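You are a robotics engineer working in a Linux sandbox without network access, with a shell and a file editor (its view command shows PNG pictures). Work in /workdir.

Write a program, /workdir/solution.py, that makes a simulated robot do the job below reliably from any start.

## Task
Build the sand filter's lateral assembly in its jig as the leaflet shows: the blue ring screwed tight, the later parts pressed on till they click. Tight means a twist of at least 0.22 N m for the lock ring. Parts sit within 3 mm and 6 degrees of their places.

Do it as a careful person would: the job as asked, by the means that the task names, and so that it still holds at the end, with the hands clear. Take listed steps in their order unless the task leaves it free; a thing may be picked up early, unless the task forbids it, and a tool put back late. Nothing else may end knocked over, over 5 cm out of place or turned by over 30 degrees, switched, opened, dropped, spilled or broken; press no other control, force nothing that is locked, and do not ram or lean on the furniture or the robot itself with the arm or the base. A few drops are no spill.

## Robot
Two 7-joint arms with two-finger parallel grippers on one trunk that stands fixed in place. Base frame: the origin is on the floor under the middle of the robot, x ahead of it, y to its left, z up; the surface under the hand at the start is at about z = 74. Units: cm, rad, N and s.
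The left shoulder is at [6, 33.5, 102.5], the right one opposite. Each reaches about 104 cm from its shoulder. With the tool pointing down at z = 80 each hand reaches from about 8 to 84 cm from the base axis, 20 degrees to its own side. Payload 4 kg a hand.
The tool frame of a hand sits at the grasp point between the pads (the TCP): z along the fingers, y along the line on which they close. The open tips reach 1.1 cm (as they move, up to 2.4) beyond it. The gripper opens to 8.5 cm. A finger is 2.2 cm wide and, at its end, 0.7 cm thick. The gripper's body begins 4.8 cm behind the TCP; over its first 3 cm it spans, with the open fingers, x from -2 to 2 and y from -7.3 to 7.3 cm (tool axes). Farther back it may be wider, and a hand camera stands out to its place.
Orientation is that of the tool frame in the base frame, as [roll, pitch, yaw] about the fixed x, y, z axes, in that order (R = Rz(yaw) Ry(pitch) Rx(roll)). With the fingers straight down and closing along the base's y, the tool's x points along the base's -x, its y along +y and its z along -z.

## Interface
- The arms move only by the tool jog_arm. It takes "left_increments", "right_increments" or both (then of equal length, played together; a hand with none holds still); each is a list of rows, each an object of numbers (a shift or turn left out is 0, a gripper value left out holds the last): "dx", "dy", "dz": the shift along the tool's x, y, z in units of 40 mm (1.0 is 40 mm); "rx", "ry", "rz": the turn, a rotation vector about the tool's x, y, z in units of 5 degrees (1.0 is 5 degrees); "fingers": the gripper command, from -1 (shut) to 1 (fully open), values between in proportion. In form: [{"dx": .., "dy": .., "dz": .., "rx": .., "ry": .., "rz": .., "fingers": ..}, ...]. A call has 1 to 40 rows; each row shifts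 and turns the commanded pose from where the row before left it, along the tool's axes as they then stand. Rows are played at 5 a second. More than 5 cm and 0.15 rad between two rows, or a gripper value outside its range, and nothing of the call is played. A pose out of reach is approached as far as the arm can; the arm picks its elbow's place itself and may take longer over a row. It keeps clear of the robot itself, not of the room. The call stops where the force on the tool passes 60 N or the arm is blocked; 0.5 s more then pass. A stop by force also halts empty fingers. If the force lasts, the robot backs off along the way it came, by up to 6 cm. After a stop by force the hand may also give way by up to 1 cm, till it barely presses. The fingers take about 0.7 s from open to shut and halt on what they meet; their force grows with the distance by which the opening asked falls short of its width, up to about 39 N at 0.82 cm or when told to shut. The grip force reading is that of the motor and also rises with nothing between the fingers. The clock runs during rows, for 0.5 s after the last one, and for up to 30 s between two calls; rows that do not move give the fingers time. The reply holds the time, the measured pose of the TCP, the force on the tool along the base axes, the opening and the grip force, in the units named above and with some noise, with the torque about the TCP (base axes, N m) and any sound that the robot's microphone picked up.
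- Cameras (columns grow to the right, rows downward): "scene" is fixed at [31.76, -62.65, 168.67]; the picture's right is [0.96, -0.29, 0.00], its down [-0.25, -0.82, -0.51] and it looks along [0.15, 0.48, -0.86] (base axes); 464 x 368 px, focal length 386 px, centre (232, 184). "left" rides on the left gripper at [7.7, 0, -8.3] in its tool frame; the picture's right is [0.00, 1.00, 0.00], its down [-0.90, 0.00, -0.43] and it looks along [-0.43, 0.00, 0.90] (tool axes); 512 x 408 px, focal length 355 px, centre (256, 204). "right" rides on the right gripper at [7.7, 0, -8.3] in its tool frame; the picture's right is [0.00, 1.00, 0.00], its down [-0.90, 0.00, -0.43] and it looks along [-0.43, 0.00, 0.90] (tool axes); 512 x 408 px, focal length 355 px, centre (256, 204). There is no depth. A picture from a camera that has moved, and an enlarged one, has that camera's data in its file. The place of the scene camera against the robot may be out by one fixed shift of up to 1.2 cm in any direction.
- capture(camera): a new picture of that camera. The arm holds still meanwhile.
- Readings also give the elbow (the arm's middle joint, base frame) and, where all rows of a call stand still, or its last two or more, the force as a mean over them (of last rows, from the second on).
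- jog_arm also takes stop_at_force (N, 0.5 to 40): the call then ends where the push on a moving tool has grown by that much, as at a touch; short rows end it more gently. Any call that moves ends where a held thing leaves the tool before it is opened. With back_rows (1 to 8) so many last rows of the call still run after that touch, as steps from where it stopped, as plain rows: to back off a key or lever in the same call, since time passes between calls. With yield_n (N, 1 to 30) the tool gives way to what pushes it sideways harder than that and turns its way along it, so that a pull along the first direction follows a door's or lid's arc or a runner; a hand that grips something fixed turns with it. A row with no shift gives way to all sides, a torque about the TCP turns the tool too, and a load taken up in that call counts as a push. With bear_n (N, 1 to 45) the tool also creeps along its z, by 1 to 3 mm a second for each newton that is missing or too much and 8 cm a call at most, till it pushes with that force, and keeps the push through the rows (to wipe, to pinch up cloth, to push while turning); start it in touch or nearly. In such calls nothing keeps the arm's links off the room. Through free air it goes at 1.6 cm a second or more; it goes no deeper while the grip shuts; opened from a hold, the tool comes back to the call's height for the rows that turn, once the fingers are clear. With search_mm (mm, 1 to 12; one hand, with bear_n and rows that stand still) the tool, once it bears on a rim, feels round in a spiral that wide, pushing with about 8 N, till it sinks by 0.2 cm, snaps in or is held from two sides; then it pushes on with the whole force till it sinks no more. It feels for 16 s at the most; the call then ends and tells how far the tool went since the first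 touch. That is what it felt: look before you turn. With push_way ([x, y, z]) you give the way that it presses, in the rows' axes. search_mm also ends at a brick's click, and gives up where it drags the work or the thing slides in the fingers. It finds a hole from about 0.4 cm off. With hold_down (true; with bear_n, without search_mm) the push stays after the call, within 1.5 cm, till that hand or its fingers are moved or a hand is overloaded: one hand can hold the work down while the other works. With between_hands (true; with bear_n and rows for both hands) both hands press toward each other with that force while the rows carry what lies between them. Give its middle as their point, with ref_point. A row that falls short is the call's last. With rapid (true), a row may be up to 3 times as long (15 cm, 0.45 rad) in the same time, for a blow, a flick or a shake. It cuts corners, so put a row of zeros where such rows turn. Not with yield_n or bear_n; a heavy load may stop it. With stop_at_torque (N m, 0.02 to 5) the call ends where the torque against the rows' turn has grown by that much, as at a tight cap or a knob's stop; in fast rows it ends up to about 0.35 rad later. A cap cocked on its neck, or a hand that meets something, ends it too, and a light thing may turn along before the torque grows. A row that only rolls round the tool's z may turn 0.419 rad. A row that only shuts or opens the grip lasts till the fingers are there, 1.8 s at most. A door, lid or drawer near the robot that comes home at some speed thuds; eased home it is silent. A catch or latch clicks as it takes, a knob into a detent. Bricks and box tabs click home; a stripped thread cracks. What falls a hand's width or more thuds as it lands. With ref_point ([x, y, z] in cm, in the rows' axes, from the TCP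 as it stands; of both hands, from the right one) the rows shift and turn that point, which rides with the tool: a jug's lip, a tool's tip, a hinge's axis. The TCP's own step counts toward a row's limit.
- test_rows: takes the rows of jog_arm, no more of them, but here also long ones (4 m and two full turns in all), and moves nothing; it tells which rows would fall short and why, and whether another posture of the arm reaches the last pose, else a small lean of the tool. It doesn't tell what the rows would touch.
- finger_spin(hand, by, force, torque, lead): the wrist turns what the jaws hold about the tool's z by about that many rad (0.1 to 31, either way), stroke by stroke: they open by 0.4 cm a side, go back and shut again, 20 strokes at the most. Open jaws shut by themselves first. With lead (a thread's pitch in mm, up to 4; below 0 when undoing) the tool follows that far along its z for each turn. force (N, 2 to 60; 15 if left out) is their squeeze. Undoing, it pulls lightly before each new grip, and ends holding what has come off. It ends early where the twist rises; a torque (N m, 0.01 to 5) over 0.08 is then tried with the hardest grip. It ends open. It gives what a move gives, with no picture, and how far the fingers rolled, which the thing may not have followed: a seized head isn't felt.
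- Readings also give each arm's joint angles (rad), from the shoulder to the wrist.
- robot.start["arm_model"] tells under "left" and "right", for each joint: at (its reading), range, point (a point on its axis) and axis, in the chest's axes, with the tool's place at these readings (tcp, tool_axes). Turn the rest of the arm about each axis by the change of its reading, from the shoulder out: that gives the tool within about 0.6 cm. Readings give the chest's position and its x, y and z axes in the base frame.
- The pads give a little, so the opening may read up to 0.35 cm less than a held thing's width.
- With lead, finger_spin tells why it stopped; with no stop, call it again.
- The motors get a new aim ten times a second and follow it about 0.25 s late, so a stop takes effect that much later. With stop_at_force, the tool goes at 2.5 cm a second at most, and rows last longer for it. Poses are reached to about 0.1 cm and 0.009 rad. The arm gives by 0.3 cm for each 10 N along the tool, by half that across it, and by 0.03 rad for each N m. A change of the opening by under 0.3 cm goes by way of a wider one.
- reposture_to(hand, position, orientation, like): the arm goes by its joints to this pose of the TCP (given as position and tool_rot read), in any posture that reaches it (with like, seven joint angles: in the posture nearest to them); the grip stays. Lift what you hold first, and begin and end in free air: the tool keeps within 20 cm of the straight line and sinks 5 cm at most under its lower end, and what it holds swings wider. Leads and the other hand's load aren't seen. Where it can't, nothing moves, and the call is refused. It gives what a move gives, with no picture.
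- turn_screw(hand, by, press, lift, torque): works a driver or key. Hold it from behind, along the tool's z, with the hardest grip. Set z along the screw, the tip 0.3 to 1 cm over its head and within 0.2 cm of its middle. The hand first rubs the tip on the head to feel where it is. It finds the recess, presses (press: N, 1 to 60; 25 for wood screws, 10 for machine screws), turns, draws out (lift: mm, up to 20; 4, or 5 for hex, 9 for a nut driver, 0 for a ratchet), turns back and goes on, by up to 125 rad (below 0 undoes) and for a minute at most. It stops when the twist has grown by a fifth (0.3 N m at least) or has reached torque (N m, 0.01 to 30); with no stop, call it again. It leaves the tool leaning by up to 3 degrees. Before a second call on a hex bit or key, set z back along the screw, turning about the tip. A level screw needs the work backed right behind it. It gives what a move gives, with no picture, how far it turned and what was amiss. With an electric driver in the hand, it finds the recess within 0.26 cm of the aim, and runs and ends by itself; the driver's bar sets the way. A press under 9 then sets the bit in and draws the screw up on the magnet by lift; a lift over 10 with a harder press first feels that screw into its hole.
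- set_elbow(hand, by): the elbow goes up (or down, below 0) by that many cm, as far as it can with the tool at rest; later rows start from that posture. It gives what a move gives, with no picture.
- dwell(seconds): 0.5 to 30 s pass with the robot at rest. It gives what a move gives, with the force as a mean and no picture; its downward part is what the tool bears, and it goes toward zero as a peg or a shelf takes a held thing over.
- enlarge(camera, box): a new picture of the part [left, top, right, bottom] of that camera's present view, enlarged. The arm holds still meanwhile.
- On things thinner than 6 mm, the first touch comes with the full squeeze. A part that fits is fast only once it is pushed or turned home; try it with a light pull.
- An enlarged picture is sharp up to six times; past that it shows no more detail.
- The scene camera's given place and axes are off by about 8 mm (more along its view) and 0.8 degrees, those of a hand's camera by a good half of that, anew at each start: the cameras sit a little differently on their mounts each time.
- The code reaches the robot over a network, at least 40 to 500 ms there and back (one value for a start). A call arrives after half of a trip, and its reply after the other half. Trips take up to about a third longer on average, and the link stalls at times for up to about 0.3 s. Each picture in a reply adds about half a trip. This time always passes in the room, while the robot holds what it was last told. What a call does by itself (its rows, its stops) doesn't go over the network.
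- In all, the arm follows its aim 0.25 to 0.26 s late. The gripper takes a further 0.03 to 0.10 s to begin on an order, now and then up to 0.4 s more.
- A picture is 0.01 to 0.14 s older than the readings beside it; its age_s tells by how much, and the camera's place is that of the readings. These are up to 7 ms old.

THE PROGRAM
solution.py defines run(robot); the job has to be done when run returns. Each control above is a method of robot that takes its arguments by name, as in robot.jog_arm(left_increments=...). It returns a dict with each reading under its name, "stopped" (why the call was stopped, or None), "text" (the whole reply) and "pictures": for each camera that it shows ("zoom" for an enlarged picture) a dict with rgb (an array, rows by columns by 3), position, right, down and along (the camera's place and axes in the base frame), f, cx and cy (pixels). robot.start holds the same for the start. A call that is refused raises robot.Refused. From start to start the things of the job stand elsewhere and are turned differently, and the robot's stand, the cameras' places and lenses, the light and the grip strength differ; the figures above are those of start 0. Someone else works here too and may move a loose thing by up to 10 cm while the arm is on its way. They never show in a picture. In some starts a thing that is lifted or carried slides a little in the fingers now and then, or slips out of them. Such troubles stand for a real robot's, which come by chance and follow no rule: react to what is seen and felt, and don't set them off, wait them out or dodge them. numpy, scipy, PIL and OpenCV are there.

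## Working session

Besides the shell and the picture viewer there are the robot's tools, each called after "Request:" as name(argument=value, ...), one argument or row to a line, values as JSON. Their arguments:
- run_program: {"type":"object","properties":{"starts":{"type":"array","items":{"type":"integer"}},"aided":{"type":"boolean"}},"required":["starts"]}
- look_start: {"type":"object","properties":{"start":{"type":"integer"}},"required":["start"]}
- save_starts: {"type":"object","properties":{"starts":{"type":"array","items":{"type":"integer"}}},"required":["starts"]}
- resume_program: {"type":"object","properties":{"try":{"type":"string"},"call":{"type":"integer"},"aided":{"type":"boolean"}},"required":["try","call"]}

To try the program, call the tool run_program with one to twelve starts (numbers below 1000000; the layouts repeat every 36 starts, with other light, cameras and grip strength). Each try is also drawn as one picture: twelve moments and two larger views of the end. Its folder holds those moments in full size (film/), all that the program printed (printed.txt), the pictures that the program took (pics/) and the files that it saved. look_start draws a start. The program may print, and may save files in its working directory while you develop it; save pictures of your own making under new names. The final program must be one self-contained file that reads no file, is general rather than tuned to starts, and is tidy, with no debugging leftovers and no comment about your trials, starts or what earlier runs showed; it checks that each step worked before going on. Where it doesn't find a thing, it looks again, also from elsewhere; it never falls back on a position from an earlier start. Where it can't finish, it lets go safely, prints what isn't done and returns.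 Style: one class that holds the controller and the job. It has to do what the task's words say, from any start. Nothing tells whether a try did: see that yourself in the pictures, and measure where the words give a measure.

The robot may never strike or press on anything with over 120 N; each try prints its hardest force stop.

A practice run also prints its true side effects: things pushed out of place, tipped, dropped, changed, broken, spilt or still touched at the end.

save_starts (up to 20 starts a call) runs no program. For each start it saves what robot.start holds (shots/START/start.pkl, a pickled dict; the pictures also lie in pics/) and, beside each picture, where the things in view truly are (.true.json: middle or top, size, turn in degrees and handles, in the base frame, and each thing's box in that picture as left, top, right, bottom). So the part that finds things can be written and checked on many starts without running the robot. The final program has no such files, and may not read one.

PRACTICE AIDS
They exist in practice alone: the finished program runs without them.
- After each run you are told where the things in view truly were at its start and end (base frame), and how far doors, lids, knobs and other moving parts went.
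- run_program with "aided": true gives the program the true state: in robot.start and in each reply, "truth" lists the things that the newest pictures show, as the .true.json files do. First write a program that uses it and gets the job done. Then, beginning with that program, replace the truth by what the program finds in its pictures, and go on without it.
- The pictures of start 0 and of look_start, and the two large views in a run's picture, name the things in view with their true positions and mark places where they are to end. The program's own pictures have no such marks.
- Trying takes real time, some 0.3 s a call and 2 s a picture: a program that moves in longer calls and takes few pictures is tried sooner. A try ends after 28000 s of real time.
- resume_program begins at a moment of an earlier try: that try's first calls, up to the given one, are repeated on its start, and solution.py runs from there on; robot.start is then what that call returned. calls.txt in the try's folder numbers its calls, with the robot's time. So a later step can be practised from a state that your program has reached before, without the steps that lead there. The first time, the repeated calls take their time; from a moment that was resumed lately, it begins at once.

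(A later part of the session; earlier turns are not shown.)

Request:
run_program(
  starts=[72,46,74,76,80,83,85,144,147,91],
  aided=true,
)

```text
start 72: the program ran to its end; ended at 1034 s after 419 calls; force stops 0; side effects: none; picture: runs/029_start72/film.png
truly, at the start (base frame, cm): slotted lateral middle [36.8, 36.1, 75.2], turned 98.0 degrees; slotted lateral middle [30.4, -5.5, 75.2], turned -83.0 degrees; slotted lateral middle [34.9, 11.4, 75.2], turned 176.0 degrees; slotted lateral middle [49.7, 34.8, 75.2], turned -164.0 degrees; slotted lateral middle [36.3, -31.0, 76.1], turned -90.0 degrees; slotted lateral middle [36.3, -20.7, 75.2], turned 171.0 degrees; slotted lateral middle [69.0, -16.0, 75.2], turned -115.0 degrees; slotted lateral middle [38.8, -44.3, 75.2], turned -109.0 degrees; hub cover middle [64.3, 20.6, 74.9], turned -49.0 degrees; lock ring middle [68.2, -3.4, 74.8], turned -27.0 degrees; standpipe middle [50.5, -25.9, 84.4], turned 6.0 degrees; air bleed tube middle [63.8, -28.4, 82.0], turned -58.0 degrees; bleed screen middle [46.4, -42.2, 75.3], turned 30.0 degrees; diffuser cup middle [56.3, -44.2, 76.5], turned 174.0 degrees; sand shield middle [69.3, 40.1, 75.4], turned -133.0 degrees; lateral board middle [43.5, -31.0, 74.6], turned -90.0 degrees
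truly, at the end (base frame, cm): slotted lateral middle [53.3, 3.4, 77.1], turned 67.0 degrees; slotted lateral middle [58.5, -1.9, 77.1], turned 21.0 degrees; slotted lateral middle [45.7, 3.4, 77.1], turned 114.0 degrees; slotted lateral middle [40.6, -1.8, 77.1], turned 158.0 degrees; slotted lateral middle [45.9, -14.4, 77.1], turned -111.0 degrees; slotted lateral middle [40.5, -9.1, 77.1], turned -158.0 degrees; slotted lateral middle [58.4, -9.3, 77.1], turned -24.0 degrees; slotted lateral middle [53.3, -14.4, 77.1], turned -66.0 degrees; hub cover middle [49.6, -5.5, 79.7], turned -90.0 degrees; lock ring middle [49.5, -5.5, 81.4], turned -60.0 degrees; standpipe middle [49.5, -5.5, 87.7], turned 31.0 degrees; air bleed tube middle [45.8, -5.5, 83.4], turned -30.0 degrees; bleed screen middle [45.8, -5.5, 90.2], turned 74.0 degrees; diffuser cup middle [49.5, -5.5, 97.7], turned -143.0 degrees; sand shield middle [49.5, -5.5, 101.0], turned 178.0 degrees; twin comparator block middle [45.5, 60.5, 78.0], turned -86.0 degrees
The assembly is complete.
clock 1034.0 calls 419

start 46: the program ran to its end; ended at 951 s after 388 calls; force stops 0; side effects: none; picture: runs/029_start46/film.png
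truly, at the start (base frame, cm): slotted lateral middle [39.3, 19.4, 75.6], turned -125.0 degrees; slotted lateral middle [57.1, 53.1, 75.2], turned 156.0 degrees; slotted lateral middle [50.9, 30.0, 76.1], turned 90.0 degrees; slotted lateral middle [56.1, 43.4, 75.2], turned 171.0 degrees; slotted lateral middle [38.2, -4.8, 75.2], turned -80.0 degrees; slotted lateral middle [39.8, -35.5, 75.2], turned 69.0 degrees; slotted lateral middle [67.1, -14.6, 75.2], turned -3.0 degrees; slotted lateral middle [53.2, -41.8, 75.2], turned 140.0 degrees; hub cover middle [67.1, 24.0, 74.9], turned -85.0 degrees; lock ring middle [69.3, 42.8, 74.8], turned 170.0 degrees; standpipe middle [84.8, -37.9, 75.6], turned 44.0 degrees; air bleed tube middle [71.0, -22.1, 82.0], turned -92.0 degrees; bleed screen middle [51.0, -12.5, 75.3], turned -78.0 degrees; diffuser cup middle [62.7, -32.9, 76.5], turned 97.0 degrees; sand shield middle [41.3, 48.7, 75.4], turned 54.0 degrees; sample tube middle [50.5, 60.0, 77.8], turned -90.0 degrees
truly, at the end (base frame, cm): slotted lateral middle [45.6, 0.7, 77.1], turned -156.0 degrees; slotted lateral middle [50.8, 13.4, 77.1], turned 112.0 degrees; slotted lateral middle [58.2, 13.4, 77.1], turned 67.0 degrees; slotted lateral middle [45.5, 8.2, 77.1], turned 157.0 degrees; slotted lateral middle [63.4, 8.1, 77.1], turned 21.0 degrees; slotted lateral middle [58.1, -4.5, 77.1], turned -69.0 degrees; slotted lateral middle [63.5, 0.8, 77.1], turned -23.0 degrees; slotted lateral middle [50.9, -4.4, 77.1], turned -113.0 degrees; hub cover middle [54.5, 4.5, 79.7], turned -89.0 degrees; lock ring middle [54.5, 4.5, 81.4], turned 116.0 degrees; standpipe middle [54.5, 4.5, 87.7], turned -88.0 degrees; air bleed tube middle [50.8,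 4.4, 83.4], turned -60.0 degrees; bleed screen middle [50.8, 4.4, 90.2], turned -158.0 degrees; diffuser cup middle [54.5, 4.5, 97.7], turned 136.0 degrees; sand shield middle [54.5, 4.5, 101.0], turned -2.0 degrees; teal stopper middle [42.5, 61.0, 75.1], turned -90.0 degrees
The assembly is complete.
clock 951.1 calls 388

start 74: the program ran to its end; ended at 1126 s after 431 calls; force stops 0; side effects: none; picture: runs/029_start74/film.png
truly, at the start (base frame, cm): slotted lateral middle [51.9, 38.2, 75.2], turned 33.0 degrees; slotted lateral middle [50.4, 19.4, 76.1], turned 95.0 degrees; slotted lateral middle [42.1, 12.0, 75.2], turned 109.0 degrees; slotted lateral middle [76.6, 32.4, 75.2], turned 103.0 degrees; slotted lateral middle [46.9, -46.1, 75.2], turned -8.0 degrees; slotted lateral middle [57.2, -26.1, 76.1], turned 177.0 degrees; slotted lateral middle [77.3, -13.2, 75.2], turned 32.0 degrees; slotted lateral middle [53.6, -45.1, 75.3], turned -43.0 degrees; hub cover middle [73.9, 18.2, 74.9], turned -80.0 degrees; lock ring middle [67.3, 32.4, 74.8], turned -82.0 degrees; standpipe middle [59.7, -16.0, 84.7], turned -90.0 degrees; air bleed tube middle [73.6, -29.5, 82.0], turned -101.0 degrees; bleed screen middle [66.1, -49.5, 75.3], turned 17.0 degrees; diffuser cup middle [74.3, -47.6, 76.5], turned -45.0 degrees; sand shield middle [67.5, 41.3, 75.4], turned 55.0 degrees; filter hub middle [59.5, -5.5, 78.5], turned -90.0 degrees
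truly, at the end (base frame, cm): slotted lateral middle [50.5, -9.2, 77.1], turned -157.0 degrees; slotted lateral middle [63.2, 3.3, 77.1], turned 68.0 degrees; slotted lateral middle [68.4, -1.7, 77.1], turned 24.0 degrees; slotted lateral middle [55.8, 3.4, 77.1], turned 114.0 degrees; slotted lateral middle [50.5, -1.7, 77.1], turned 158.0 degrees; slotted lateral middle [55.7, -14.4, 77.1], turned -113.0 degrees; slotted lateral middle [63.1, -14.5, 77.1], turned -69.0 degrees; slotted lateral middle [68.5, -9.2, 77.2], turned -21.0 degrees; hub cover middle [59.4, -5.5, 79.7], turned -90.0 degrees; lock ring middle [59.5, -5.5, 81.4], turned -130.0 degrees; standpipe middle [59.5, -5.5, 87.7], turned -78.0 degrees; air bleed tube middle [55.8, -5.5, 83.4], turned -88.0 degrees; bleed screen middle [55.8, -5.5, 90.2], turned 63.0 degrees; diffuser cup middle [59.5, -5.5, 97.7], turned -6.0 degrees; sand shield middle [59.5, -5.5, 101.0], turned 8.0 degrees; red stopper middle [47.5, 57.5, 75.1], turned -90.0 degrees
The assembly is complete.
clock 1126.3 calls 431

start 76: the program ran to its end; ended at 1070 s after 436 calls; force stops 0; side effects: none; picture: runs/029_start76/film.png
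truly, at the start (base frame, cm): slotted lateral middle [28.4, 32.0, 76.1], turned 55.0 degrees; slotted lateral middle [35.1, 26.9, 76.1], turned 96.0 degrees; slotted lateral middle [36.4, 18.5, 75.2], turned -4.0 degrees; slotted lateral middle [44.8, 25.2, 76.1], turned -79.0 degrees; slotted lateral middle [28.9, -15.0, 75.6], turned 92.0 degrees; slotted lateral middle [61.0, -14.4, 75.2], turned 13.0 degrees; slotted lateral middle [66.0, -31.6, 75.2], turned -74.0 degrees; slotted lateral middle [46.7, -24.2, 76.1], turned -85.0 degrees; hub cover middle [59.0, 26.3, 74.9], turned -48.0 degrees; lock ring middle [53.3, 40.7, 74.8], turned -34.0 degrees; standpipe middle [55.2, 2.2, 84.7], turned -32.0 degrees; air bleed tube middle [55.7, -23.8, 82.0], turned -85.0 degrees; bleed screen middle [46.1, -35.8, 75.3], turned -96.0 degrees; diffuser cup middle [35.9, -38.9, 76.5], turned -165.0 degrees; sand shield middle [42.5, 45.7, 75.4], turned 125.0 degrees; filter hub middle [44.5, -0.5, 78.5], turned -90.0 degrees
truly, at the end (base frame, cm): slotted lateral middle [53.5, 3.1, 77.1], turned 21.0 degrees; slotted lateral middle [35.6, -4.2, 77.1], turned -157.0 degrees; slotted lateral middle [53.5, -4.1, 77.1], turned -21.0 degrees; slotted lateral middle [40.8, -9.4, 77.1], turned -113.0 degrees; slotted lateral middle [35.5, 3.3, 77.1], turned 157.0 degrees; slotted lateral middle [40.8, 8.4, 77.1], turned 113.0 degrees; slotted lateral middle [48.2, -9.4, 77.1], turned -68.0 degrees; slotted lateral middle [48.1, 8.6, 77.1], turned 69.0 degrees; hub cover middle [44.5, -0.4, 79.7], turned -89.0 degrees; lock ring middle [44.5, -0.5, 81.4], turned -94.0 degrees; standpipe middle [44.5, -0.5, 87.7], turned -43.0 degrees; air bleed tube middle [40.8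, -0.5, 83.4], turned -52.0 degrees; bleed screen middle [40.8, -0.5, 90.2], turned -46.0 degrees; diffuser cup middle [44.5, -0.4, 97.8], turned -120.0 degrees; sand shield middle [44.5, -0.4, 101.2], turned 68.0 degrees; sample tube middle [40.5, 55.0, 77.8], turned -90.0 degrees
The assembly is complete.
clock 1070.2 calls 436

start 80: the program ran to its end; ended at 1365 s after 558 calls; force stops 0; side effects: none; picture: runs/029_start80/film.png
truly, at the start (base frame, cm): slotted lateral middle [31.9, 26.0, 75.8], turned 71.0 degrees; slotted lateral middle [63.0, 56.3, 75.2], turned 14.0 degrees; slotted lateral middle [44.4, 34.8, 76.1], turned 90.0 degrees; slotted lateral middle [49.0, 33.6, 76.1], turned -88.0 degrees; slotted lateral middle [44.4, -12.0, 76.1], turned -89.0 degrees; slotted lateral middle [31.9, -22.9, 75.2], turned 94.0 degrees; slotted lateral middle [49.2, -16.8, 76.1], turned -90.0 degrees; slotted lateral middle [54.0, -16.9, 76.1], turned -90.0 degrees; hub cover middle [61.0, 36.1, 74.9], turned 19.0 degrees; lock ring middle [36.1, 53.0, 74.8], turned 64.0 degrees; standpipe middle [61.6, -6.9, 78.0], turned 172.0 degrees; air bleed tube middle [71.4, -11.8, 82.0], turned -111.0 degrees; bleed screen middle [61.8, -8.9, 75.3], turned 126.0 degrees; diffuser cup middle [56.5, -29.3, 76.5], turned 0.0 degrees; sand shield middle [46.2, 52.3, 75.4], turned 21.0 degrees; stirrer middle [54.5, 68.5, 79.2], turned -90.0 degrees
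truly, at the end (base frame, cm): slotted lateral middle [45.8, 18.4, 77.1], turned 112.0 degrees; slotted lateral middle [58.4, 13.2, 77.1], turned 22.0 degrees; slotted lateral middle [58.5, 5.8, 77.1], turned -22.0 degrees; slotted lateral middle [53.1, 0.5, 77.2], turned -69.0 degrees; slotted lateral middle [45.7, 0.6, 77.1], turned -114.0 degrees; slotted lateral middle [40.6, 13.3, 77.1], turned 156.0 degrees; slotted lateral middle [40.6, 5.8, 77.1], turned -158.0 degrees; slotted lateral middle [53.3, 18.5, 77.1], turned 67.0 degrees; hub cover middle [49.6, 9.5, 79.7], turned -89.0 degrees; lock ring middle [49.5, 9.5, 81.4], turned -11.0 degrees; standpipe middle [49.5, 9.5, 87.7], turned -130.0 degrees; air bleed tube middle [45.8, 9.4, 83.4], turned -85.0 degrees; bleed screen middle [45.8, 9.4, 90.2], turned 148.0 degrees; diffuser cup middle [49.5, 9.5, 97.7], turned 37.0 degrees; sand shield middle [49.5, 9.5, 101.0], turned -33.0 degrees; sample tube middle [45.5, 65.0, 77.8], turned -90.0 degrees
The assembly is complete.
clock 1364.9 calls 558

start 83: the program ran to its end; ended at 1105 s after 466 calls; force stops 0; side effects: none; picture: runs/029_start83/film.png
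truly, at the start (base frame, cm): slotted lateral middle [45.1, 26.3, 75.9], turned 102.0 degrees; slotted lateral middle [41.7, 10.3, 75.2], turned -79.0 degrees; slotted lateral middle [55.1, 18.0, 76.1], turned 88.0 degrees; slotted lateral middle [59.9, 17.9, 76.1], turned 88.0 degrees; slotted lateral middle [45.0, -21.9, 75.2], turned 167.0 degrees; slotted lateral middle [51.1, -31.0, 76.1], turned -90.0 degrees; slotted lateral middle [55.9, -31.0, 76.1], turned -90.0 degrees; slotted lateral middle [49.6, -44.1, 75.2], turned -90.0 degrees; hub cover middle [75.1, 16.1, 74.9], turned 86.0 degrees; lock ring middle [63.4, 31.4, 74.8], turned -69.0 degrees; standpipe middle [78.8, -25.6, 83.5], turned -49.0 degrees; air bleed tube middle [74.0, -23.0, 82.0], turned -110.0 degrees; bleed screen middle [88.6, -27.1, 75.3], turned -161.0 degrees; diffuser cup middle [81.2, -43.1, 76.5], turned -115.0 degrees; sand shield middle [52.3, 43.6, 75.4], turned -99.0 degrees; lateral board middle [52.7, 18.1, 74.6], turned -92.0 degrees
truly, at the end (base frame, cm): slotted lateral middle [63.2, 3.5, 77.1], turned 67.0 degrees; slotted lateral middle [50.6, -9.2, 77.1], turned -157.0 degrees; slotted lateral middle [55.7, 3.4, 77.1], turned 113.0 degrees; slotted lateral middle [68.5, -1.8, 77.1], turned 21.0 degrees; slotted lateral middle [50.5, -1.7, 77.1], turned 156.0 degrees; slotted lateral middle [55.8, -14.4, 77.1], turned -113.0 degrees; slotted lateral middle [68.4, -9.2, 77.1], turned -24.0 degrees; slotted lateral middle [63.2, -14.5, 77.1], turned -68.0 degrees; hub cover middle [59.6, -5.4, 79.7], turned -89.0 degrees; lock ring middle [59.5, -5.5, 81.4], turned -118.0 degrees; standpipe middle [59.5, -5.5, 87.7], turned -31.0 degrees; air bleed tube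 middle [55.8, -5.5, 83.4], turned 134.0 degrees; bleed screen middle [55.8, -5.5, 90.2], turned -146.0 degrees; diffuser cup middle [59.5, -5.5, 97.7], turned -83.0 degrees; sand shield middle [59.5, -5.5, 101.0], turned -176.0 degrees; red stopper middle [47.5, 57.5, 75.1], turned -90.0 degrees
The assembly is complete.
clock 1104.5 calls 466

start 85: the program ran to its end; ended at 961 s after 410 calls; force stops 0; side effects: none; picture: runs/029_start85/film.png
truly, at the start (base frame, cm): slotted lateral middle [46.2, 10.5, 75.2], turned 9.0 degrees; slotted lateral middle [36.4, 4.9, 75.2], turned -88.0 degrees; slotted lateral middle [37.3, 18.7, 75.2], turned -88.0 degrees; slotted lateral middle [71.3, -1.3, 75.2], turned -70.0 degrees; slotted lateral middle [42.6, -31.9, 76.1], turned -90.0 degrees; slotted lateral middle [46.3, -45.7, 75.2], turned -177.0 degrees; slotted lateral middle [40.7, -17.8, 75.2], turned -61.0 degrees; slotted lateral middle [51.8, -32.3, 76.1], turned 154.0 degrees; hub cover middle [68.7, 16.1, 74.9], turned -8.0 degrees; lock ring middle [69.1, 36.3, 74.8], turned -146.0 degrees; standpipe middle [75.2, -41.7, 83.5], turned 5.0 degrees; air bleed tube middle [70.8, -30.6, 82.0], turned -88.0 degrees; bleed screen middle [59.7, -42.5, 75.3], turned -88.0 degrees; diffuser cup middle [68.0, -48.4, 76.5], turned -173.0 degrees; sand shield middle [49.2, 33.5, 75.4], turned 96.0 degrees; lateral board middle [48.5, 20.0, 74.6], turned -90.0 degrees
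truly, at the end (base frame, cm): slotted lateral middle [63.6, -9.2, 77.1], turned -22.0 degrees; slotted lateral middle [50.9, -14.5, 77.1], turned -113.0 degrees; slotted lateral middle [58.3, 3.4, 77.1], turned 66.0 degrees; slotted lateral middle [50.7, 3.4, 77.1], turned 112.0 degrees; slotted lateral middle [63.5, -1.7, 77.1], turned 22.0 degrees; slotted lateral middle [45.6, -1.8, 77.1], turned 157.0 degrees; slotted lateral middle [58.2, -14.5, 77.1], turned -69.0 degrees; slotted lateral middle [45.6, -9.2, 77.1], turned -158.0 degrees; hub cover middle [54.4, -5.6, 79.7], turned -89.0 degrees; lock ring middle [54.5, -5.5, 81.4], turned 160.0 degrees; standpipe middle [54.5, -5.5, 87.7], turned 39.0 degrees; air bleed tube middle [50.8, -5.6, 83.4], turned -56.0 degrees; bleed screen middle [50.8, -5.6, 90.2], turned -40.0 degrees; diffuser cup middle [54.5, -5.5, 97.7], turned -128.0 degrees; sand shield middle [54.5, -5.5, 101.0], turned 18.0 degrees; red stopper middle [42.5, 57.5, 75.1], turned -90.0 degrees
The assembly is complete.
clock 961.3 calls 410

start 144: the program ran to its end; ended at 944 s after 395 calls; force stops 0; side effects: none; picture: runs/029_start144/film.png
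truly, at the start (base frame, cm): slotted lateral middle [36.8, 36.1, 75.2], turned 98.0 degrees; slotted lateral middle [30.4, -5.5, 75.2], turned -83.0 degrees; slotted lateral middle [34.9, 11.4, 75.2], turned 176.0 degrees; slotted lateral middle [49.7, 34.8, 75.2], turned -164.0 degrees; slotted lateral middle [36.3, -31.0, 76.1], turned -90.0 degrees; slotted lateral middle [36.3, -20.7, 75.2], turned 171.0 degrees; slotted lateral middle [69.0, -16.0, 75.2], turned -115.0 degrees; slotted lateral middle [38.8, -44.3, 75.2], turned -109.0 degrees; hub cover middle [64.3, 20.6, 74.9], turned -49.0 degrees; lock ring middle [68.2, -3.4, 74.8], turned -27.0 degrees; standpipe middle [50.5, -25.9, 84.4], turned 6.0 degrees; air bleed tube middle [63.8, -28.4, 82.0], turned -58.0 degrees; bleed screen middle [46.4, -42.2, 75.3], turned 30.0 degrees; diffuser cup middle [56.3, -44.2, 76.5], turned 174.0 degrees; sand shield middle [69.3, 40.1, 75.4], turned -133.0 degrees; lateral board middle [43.5, -31.0, 74.6], turned -90.0 degrees
truly, at the end (base frame, cm): slotted lateral middle [53.3, 3.5, 77.1], turned 67.0 degrees; slotted lateral middle [40.6, -9.2, 77.1], turned -157.0 degrees; slotted lateral middle [45.7, 3.4, 77.1], turned 114.0 degrees; slotted lateral middle [58.4, -1.9, 77.1], turned 21.0 degrees; slotted lateral middle [45.9, -14.5, 77.1], turned -111.0 degrees; slotted lateral middle [40.5, -1.7, 77.1], turned 156.0 degrees; slotted lateral middle [58.4, -9.3, 77.1], turned -24.0 degrees; slotted lateral middle [53.3, -14.4, 77.1], turned -66.0 degrees; hub cover middle [49.5, -5.4, 79.7], turned -90.0 degrees; lock ring middle [49.5, -5.5, 81.4], turned -30.0 degrees; standpipe middle [49.5, -5.5, 87.7], turned 34.0 degrees; air bleed tube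 middle [45.8, -5.5, 83.4], turned -28.0 degrees; bleed screen middle [45.8, -5.5, 90.2], turned 81.0 degrees; diffuser cup middle [49.5, -5.5, 97.7], turned -143.0 degrees; sand shield middle [49.5, -5.5, 101.0], turned 178.0 degrees; twin comparator block middle [45.5, 60.5, 78.0], turned -86.0 degrees
The assembly is complete.
clock 944.4 calls 395

start 147: the program ran to its end; ended at 1060 s after 461 calls; force stops 0; side effects: none; picture: runs/029_start147/film.png
truly, at the start (base frame, cm): slotted lateral middle [34.1, 34.6, 76.1], turned 94.0 degrees; slotted lateral middle [41.5, 31.1, 76.2], turned 91.0 degrees; slotted lateral middle [40.7, 56.0, 75.2], turned 179.0 degrees; slotted lateral middle [48.4, 35.7, 76.1], turned 94.0 degrees; slotted lateral middle [36.8, -3.2, 75.2], turned 147.0 degrees; slotted lateral middle [42.7, -34.2, 75.2], turned -86.0 degrees; slotted lateral middle [30.9, -14.5, 75.2], turned -84.0 degrees; slotted lateral middle [57.7, -15.6, 75.2], turned -71.0 degrees; hub cover middle [64.1, 38.1, 74.9], turned -108.0 degrees; lock ring middle [64.4, 53.1, 74.8], turned -147.0 degrees; standpipe middle [58.4, -34.3, 83.5], turned 101.0 degrees; air bleed tube middle [63.7, -8.7, 82.0], turned -92.0 degrees; bleed screen middle [34.9, -26.2, 75.3], turned -110.0 degrees; diffuser cup middle [50.2, -30.6, 76.5], turned 162.0 degrees; sand shield middle [52.1, 52.4, 75.4], turned -67.0 degrees; filter hub middle [49.5, 9.5, 78.5], turned -90.0 degrees
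truly, at the end (base frame, cm): slotted lateral middle [58.4, 13.2, 77.1], turned 21.0 degrees; slotted lateral middle [40.6, 13.3, 77.1], turned 156.0 degrees; slotted lateral middle [45.7, 18.4, 77.1], turned 113.0 degrees; slotted lateral middle [53.2, 18.5, 77.1], turned 67.0 degrees; slotted lateral middle [40.6, 5.7, 77.1], turned -156.0 degrees; slotted lateral middle [58.5, 5.8, 77.1], turned -23.0 degrees; slotted lateral middle [45.8, 0.7, 77.1], turned -114.0 degrees; slotted lateral middle [53.1, 0.6, 77.1], turned -70.0 degrees; hub cover middle [49.5, 9.5, 79.7], turned -89.0 degrees; lock ring middle [49.5, 9.5, 81.4], turned 159.0 degrees; standpipe middle [49.5, 9.5, 87.7], turned 148.0 degrees; air bleed tube middle [45.8, 9.5, 83.4], turned -96.0 degrees; bleed screen middle [45.8, 9.5, 90.2], turned -84.0 degrees; diffuser cup middle [49.5, 9.5, 97.7], turned -173.0 degrees; sand shield middle [49.5, 9.5, 101.0], turned -117.0 degrees; sample tube middle [45.5, 65.0, 77.8], turned -90.0 degrees
The assembly is complete.
clock 1060.0 calls 461

start 91: the program ran to its end; ended at 983 s after 395 calls; force stops 0; side effects: none; picture: runs/029_start91/film.png
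truly, at the start (base frame, cm): slotted lateral middle [31.3, 8.7, 75.2], turned -141.0 degrees; slotted lateral middle [46.1, 39.1, 75.2], turned -73.0 degrees; slotted lateral middle [40.1, 21.2, 76.1], turned 90.0 degrees; slotted lateral middle [44.9, 21.1, 76.1], turned 90.0 degrees; slotted lateral middle [32.2, -30.4, 76.1], turned -85.0 degrees; slotted lateral middle [36.7, -41.6, 75.2], turned 24.0 degrees; slotted lateral middle [60.6, -17.1, 75.2], turned 95.0 degrees; slotted lateral middle [35.5, -49.2, 75.2], turned 13.0 degrees; hub cover middle [57.7, 19.2, 74.9], turned -56.0 degrees; lock ring middle [63.3, 35.4, 74.8], turned -93.0 degrees; standpipe middle [66.8, -38.2, 83.5], turned 151.0 degrees; air bleed tube middle [57.1, -28.5, 82.0], turned -91.0 degrees; bleed screen middle [26.7, -18.1, 75.3], turned 165.0 degrees; diffuser cup middle [55.7, -43.8, 76.5], turned 162.0 degrees; sand shield middle [37.9, 40.3, 75.4], turned -158.0 degrees; lateral board middle [37.7, 21.2, 74.6], turned -90.0 degrees
truly, at the end (base frame, cm): slotted lateral middle [40.8, -14.4, 77.1], turned -114.0 degrees; slotted lateral middle [35.6, -9.2, 77.1], turned -158.0 degrees; slotted lateral middle [53.5, -9.2, 77.1], turned -23.0 degrees; slotted lateral middle [53.4, -1.9, 77.1], turned 21.0 degrees; slotted lateral middle [48.3, -14.4, 77.1], turned -66.0 degrees; slotted lateral middle [48.2, 3.5, 77.1], turned 67.0 degrees; slotted lateral middle [35.6, -1.9, 77.1], turned 159.0 degrees; slotted lateral middle [40.9, 3.4, 77.1], turned 111.0 degrees; hub cover middle [44.5, -5.6, 79.7], turned -89.0 degrees; lock ring middle [44.5, -5.5, 81.4], turned -150.0 degrees; standpipe middle [44.5, -5.5, 87.7], turned -170.0 degrees; air bleed tube middle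 [40.8, -5.6, 83.4], turned -62.0 degrees; bleed screen middle [40.8, -5.6, 90.2], turned 151.0 degrees; diffuser cup middle [44.5, -5.5, 97.7], turned -150.0 degrees; sand shield middle [44.5, -5.5, 101.0], turned 113.0 degrees; twin comparator block middle [40.5, 60.5, 78.0], turned -86.0 degrees
The assembly is complete.
clock 983.1 calls 395
```

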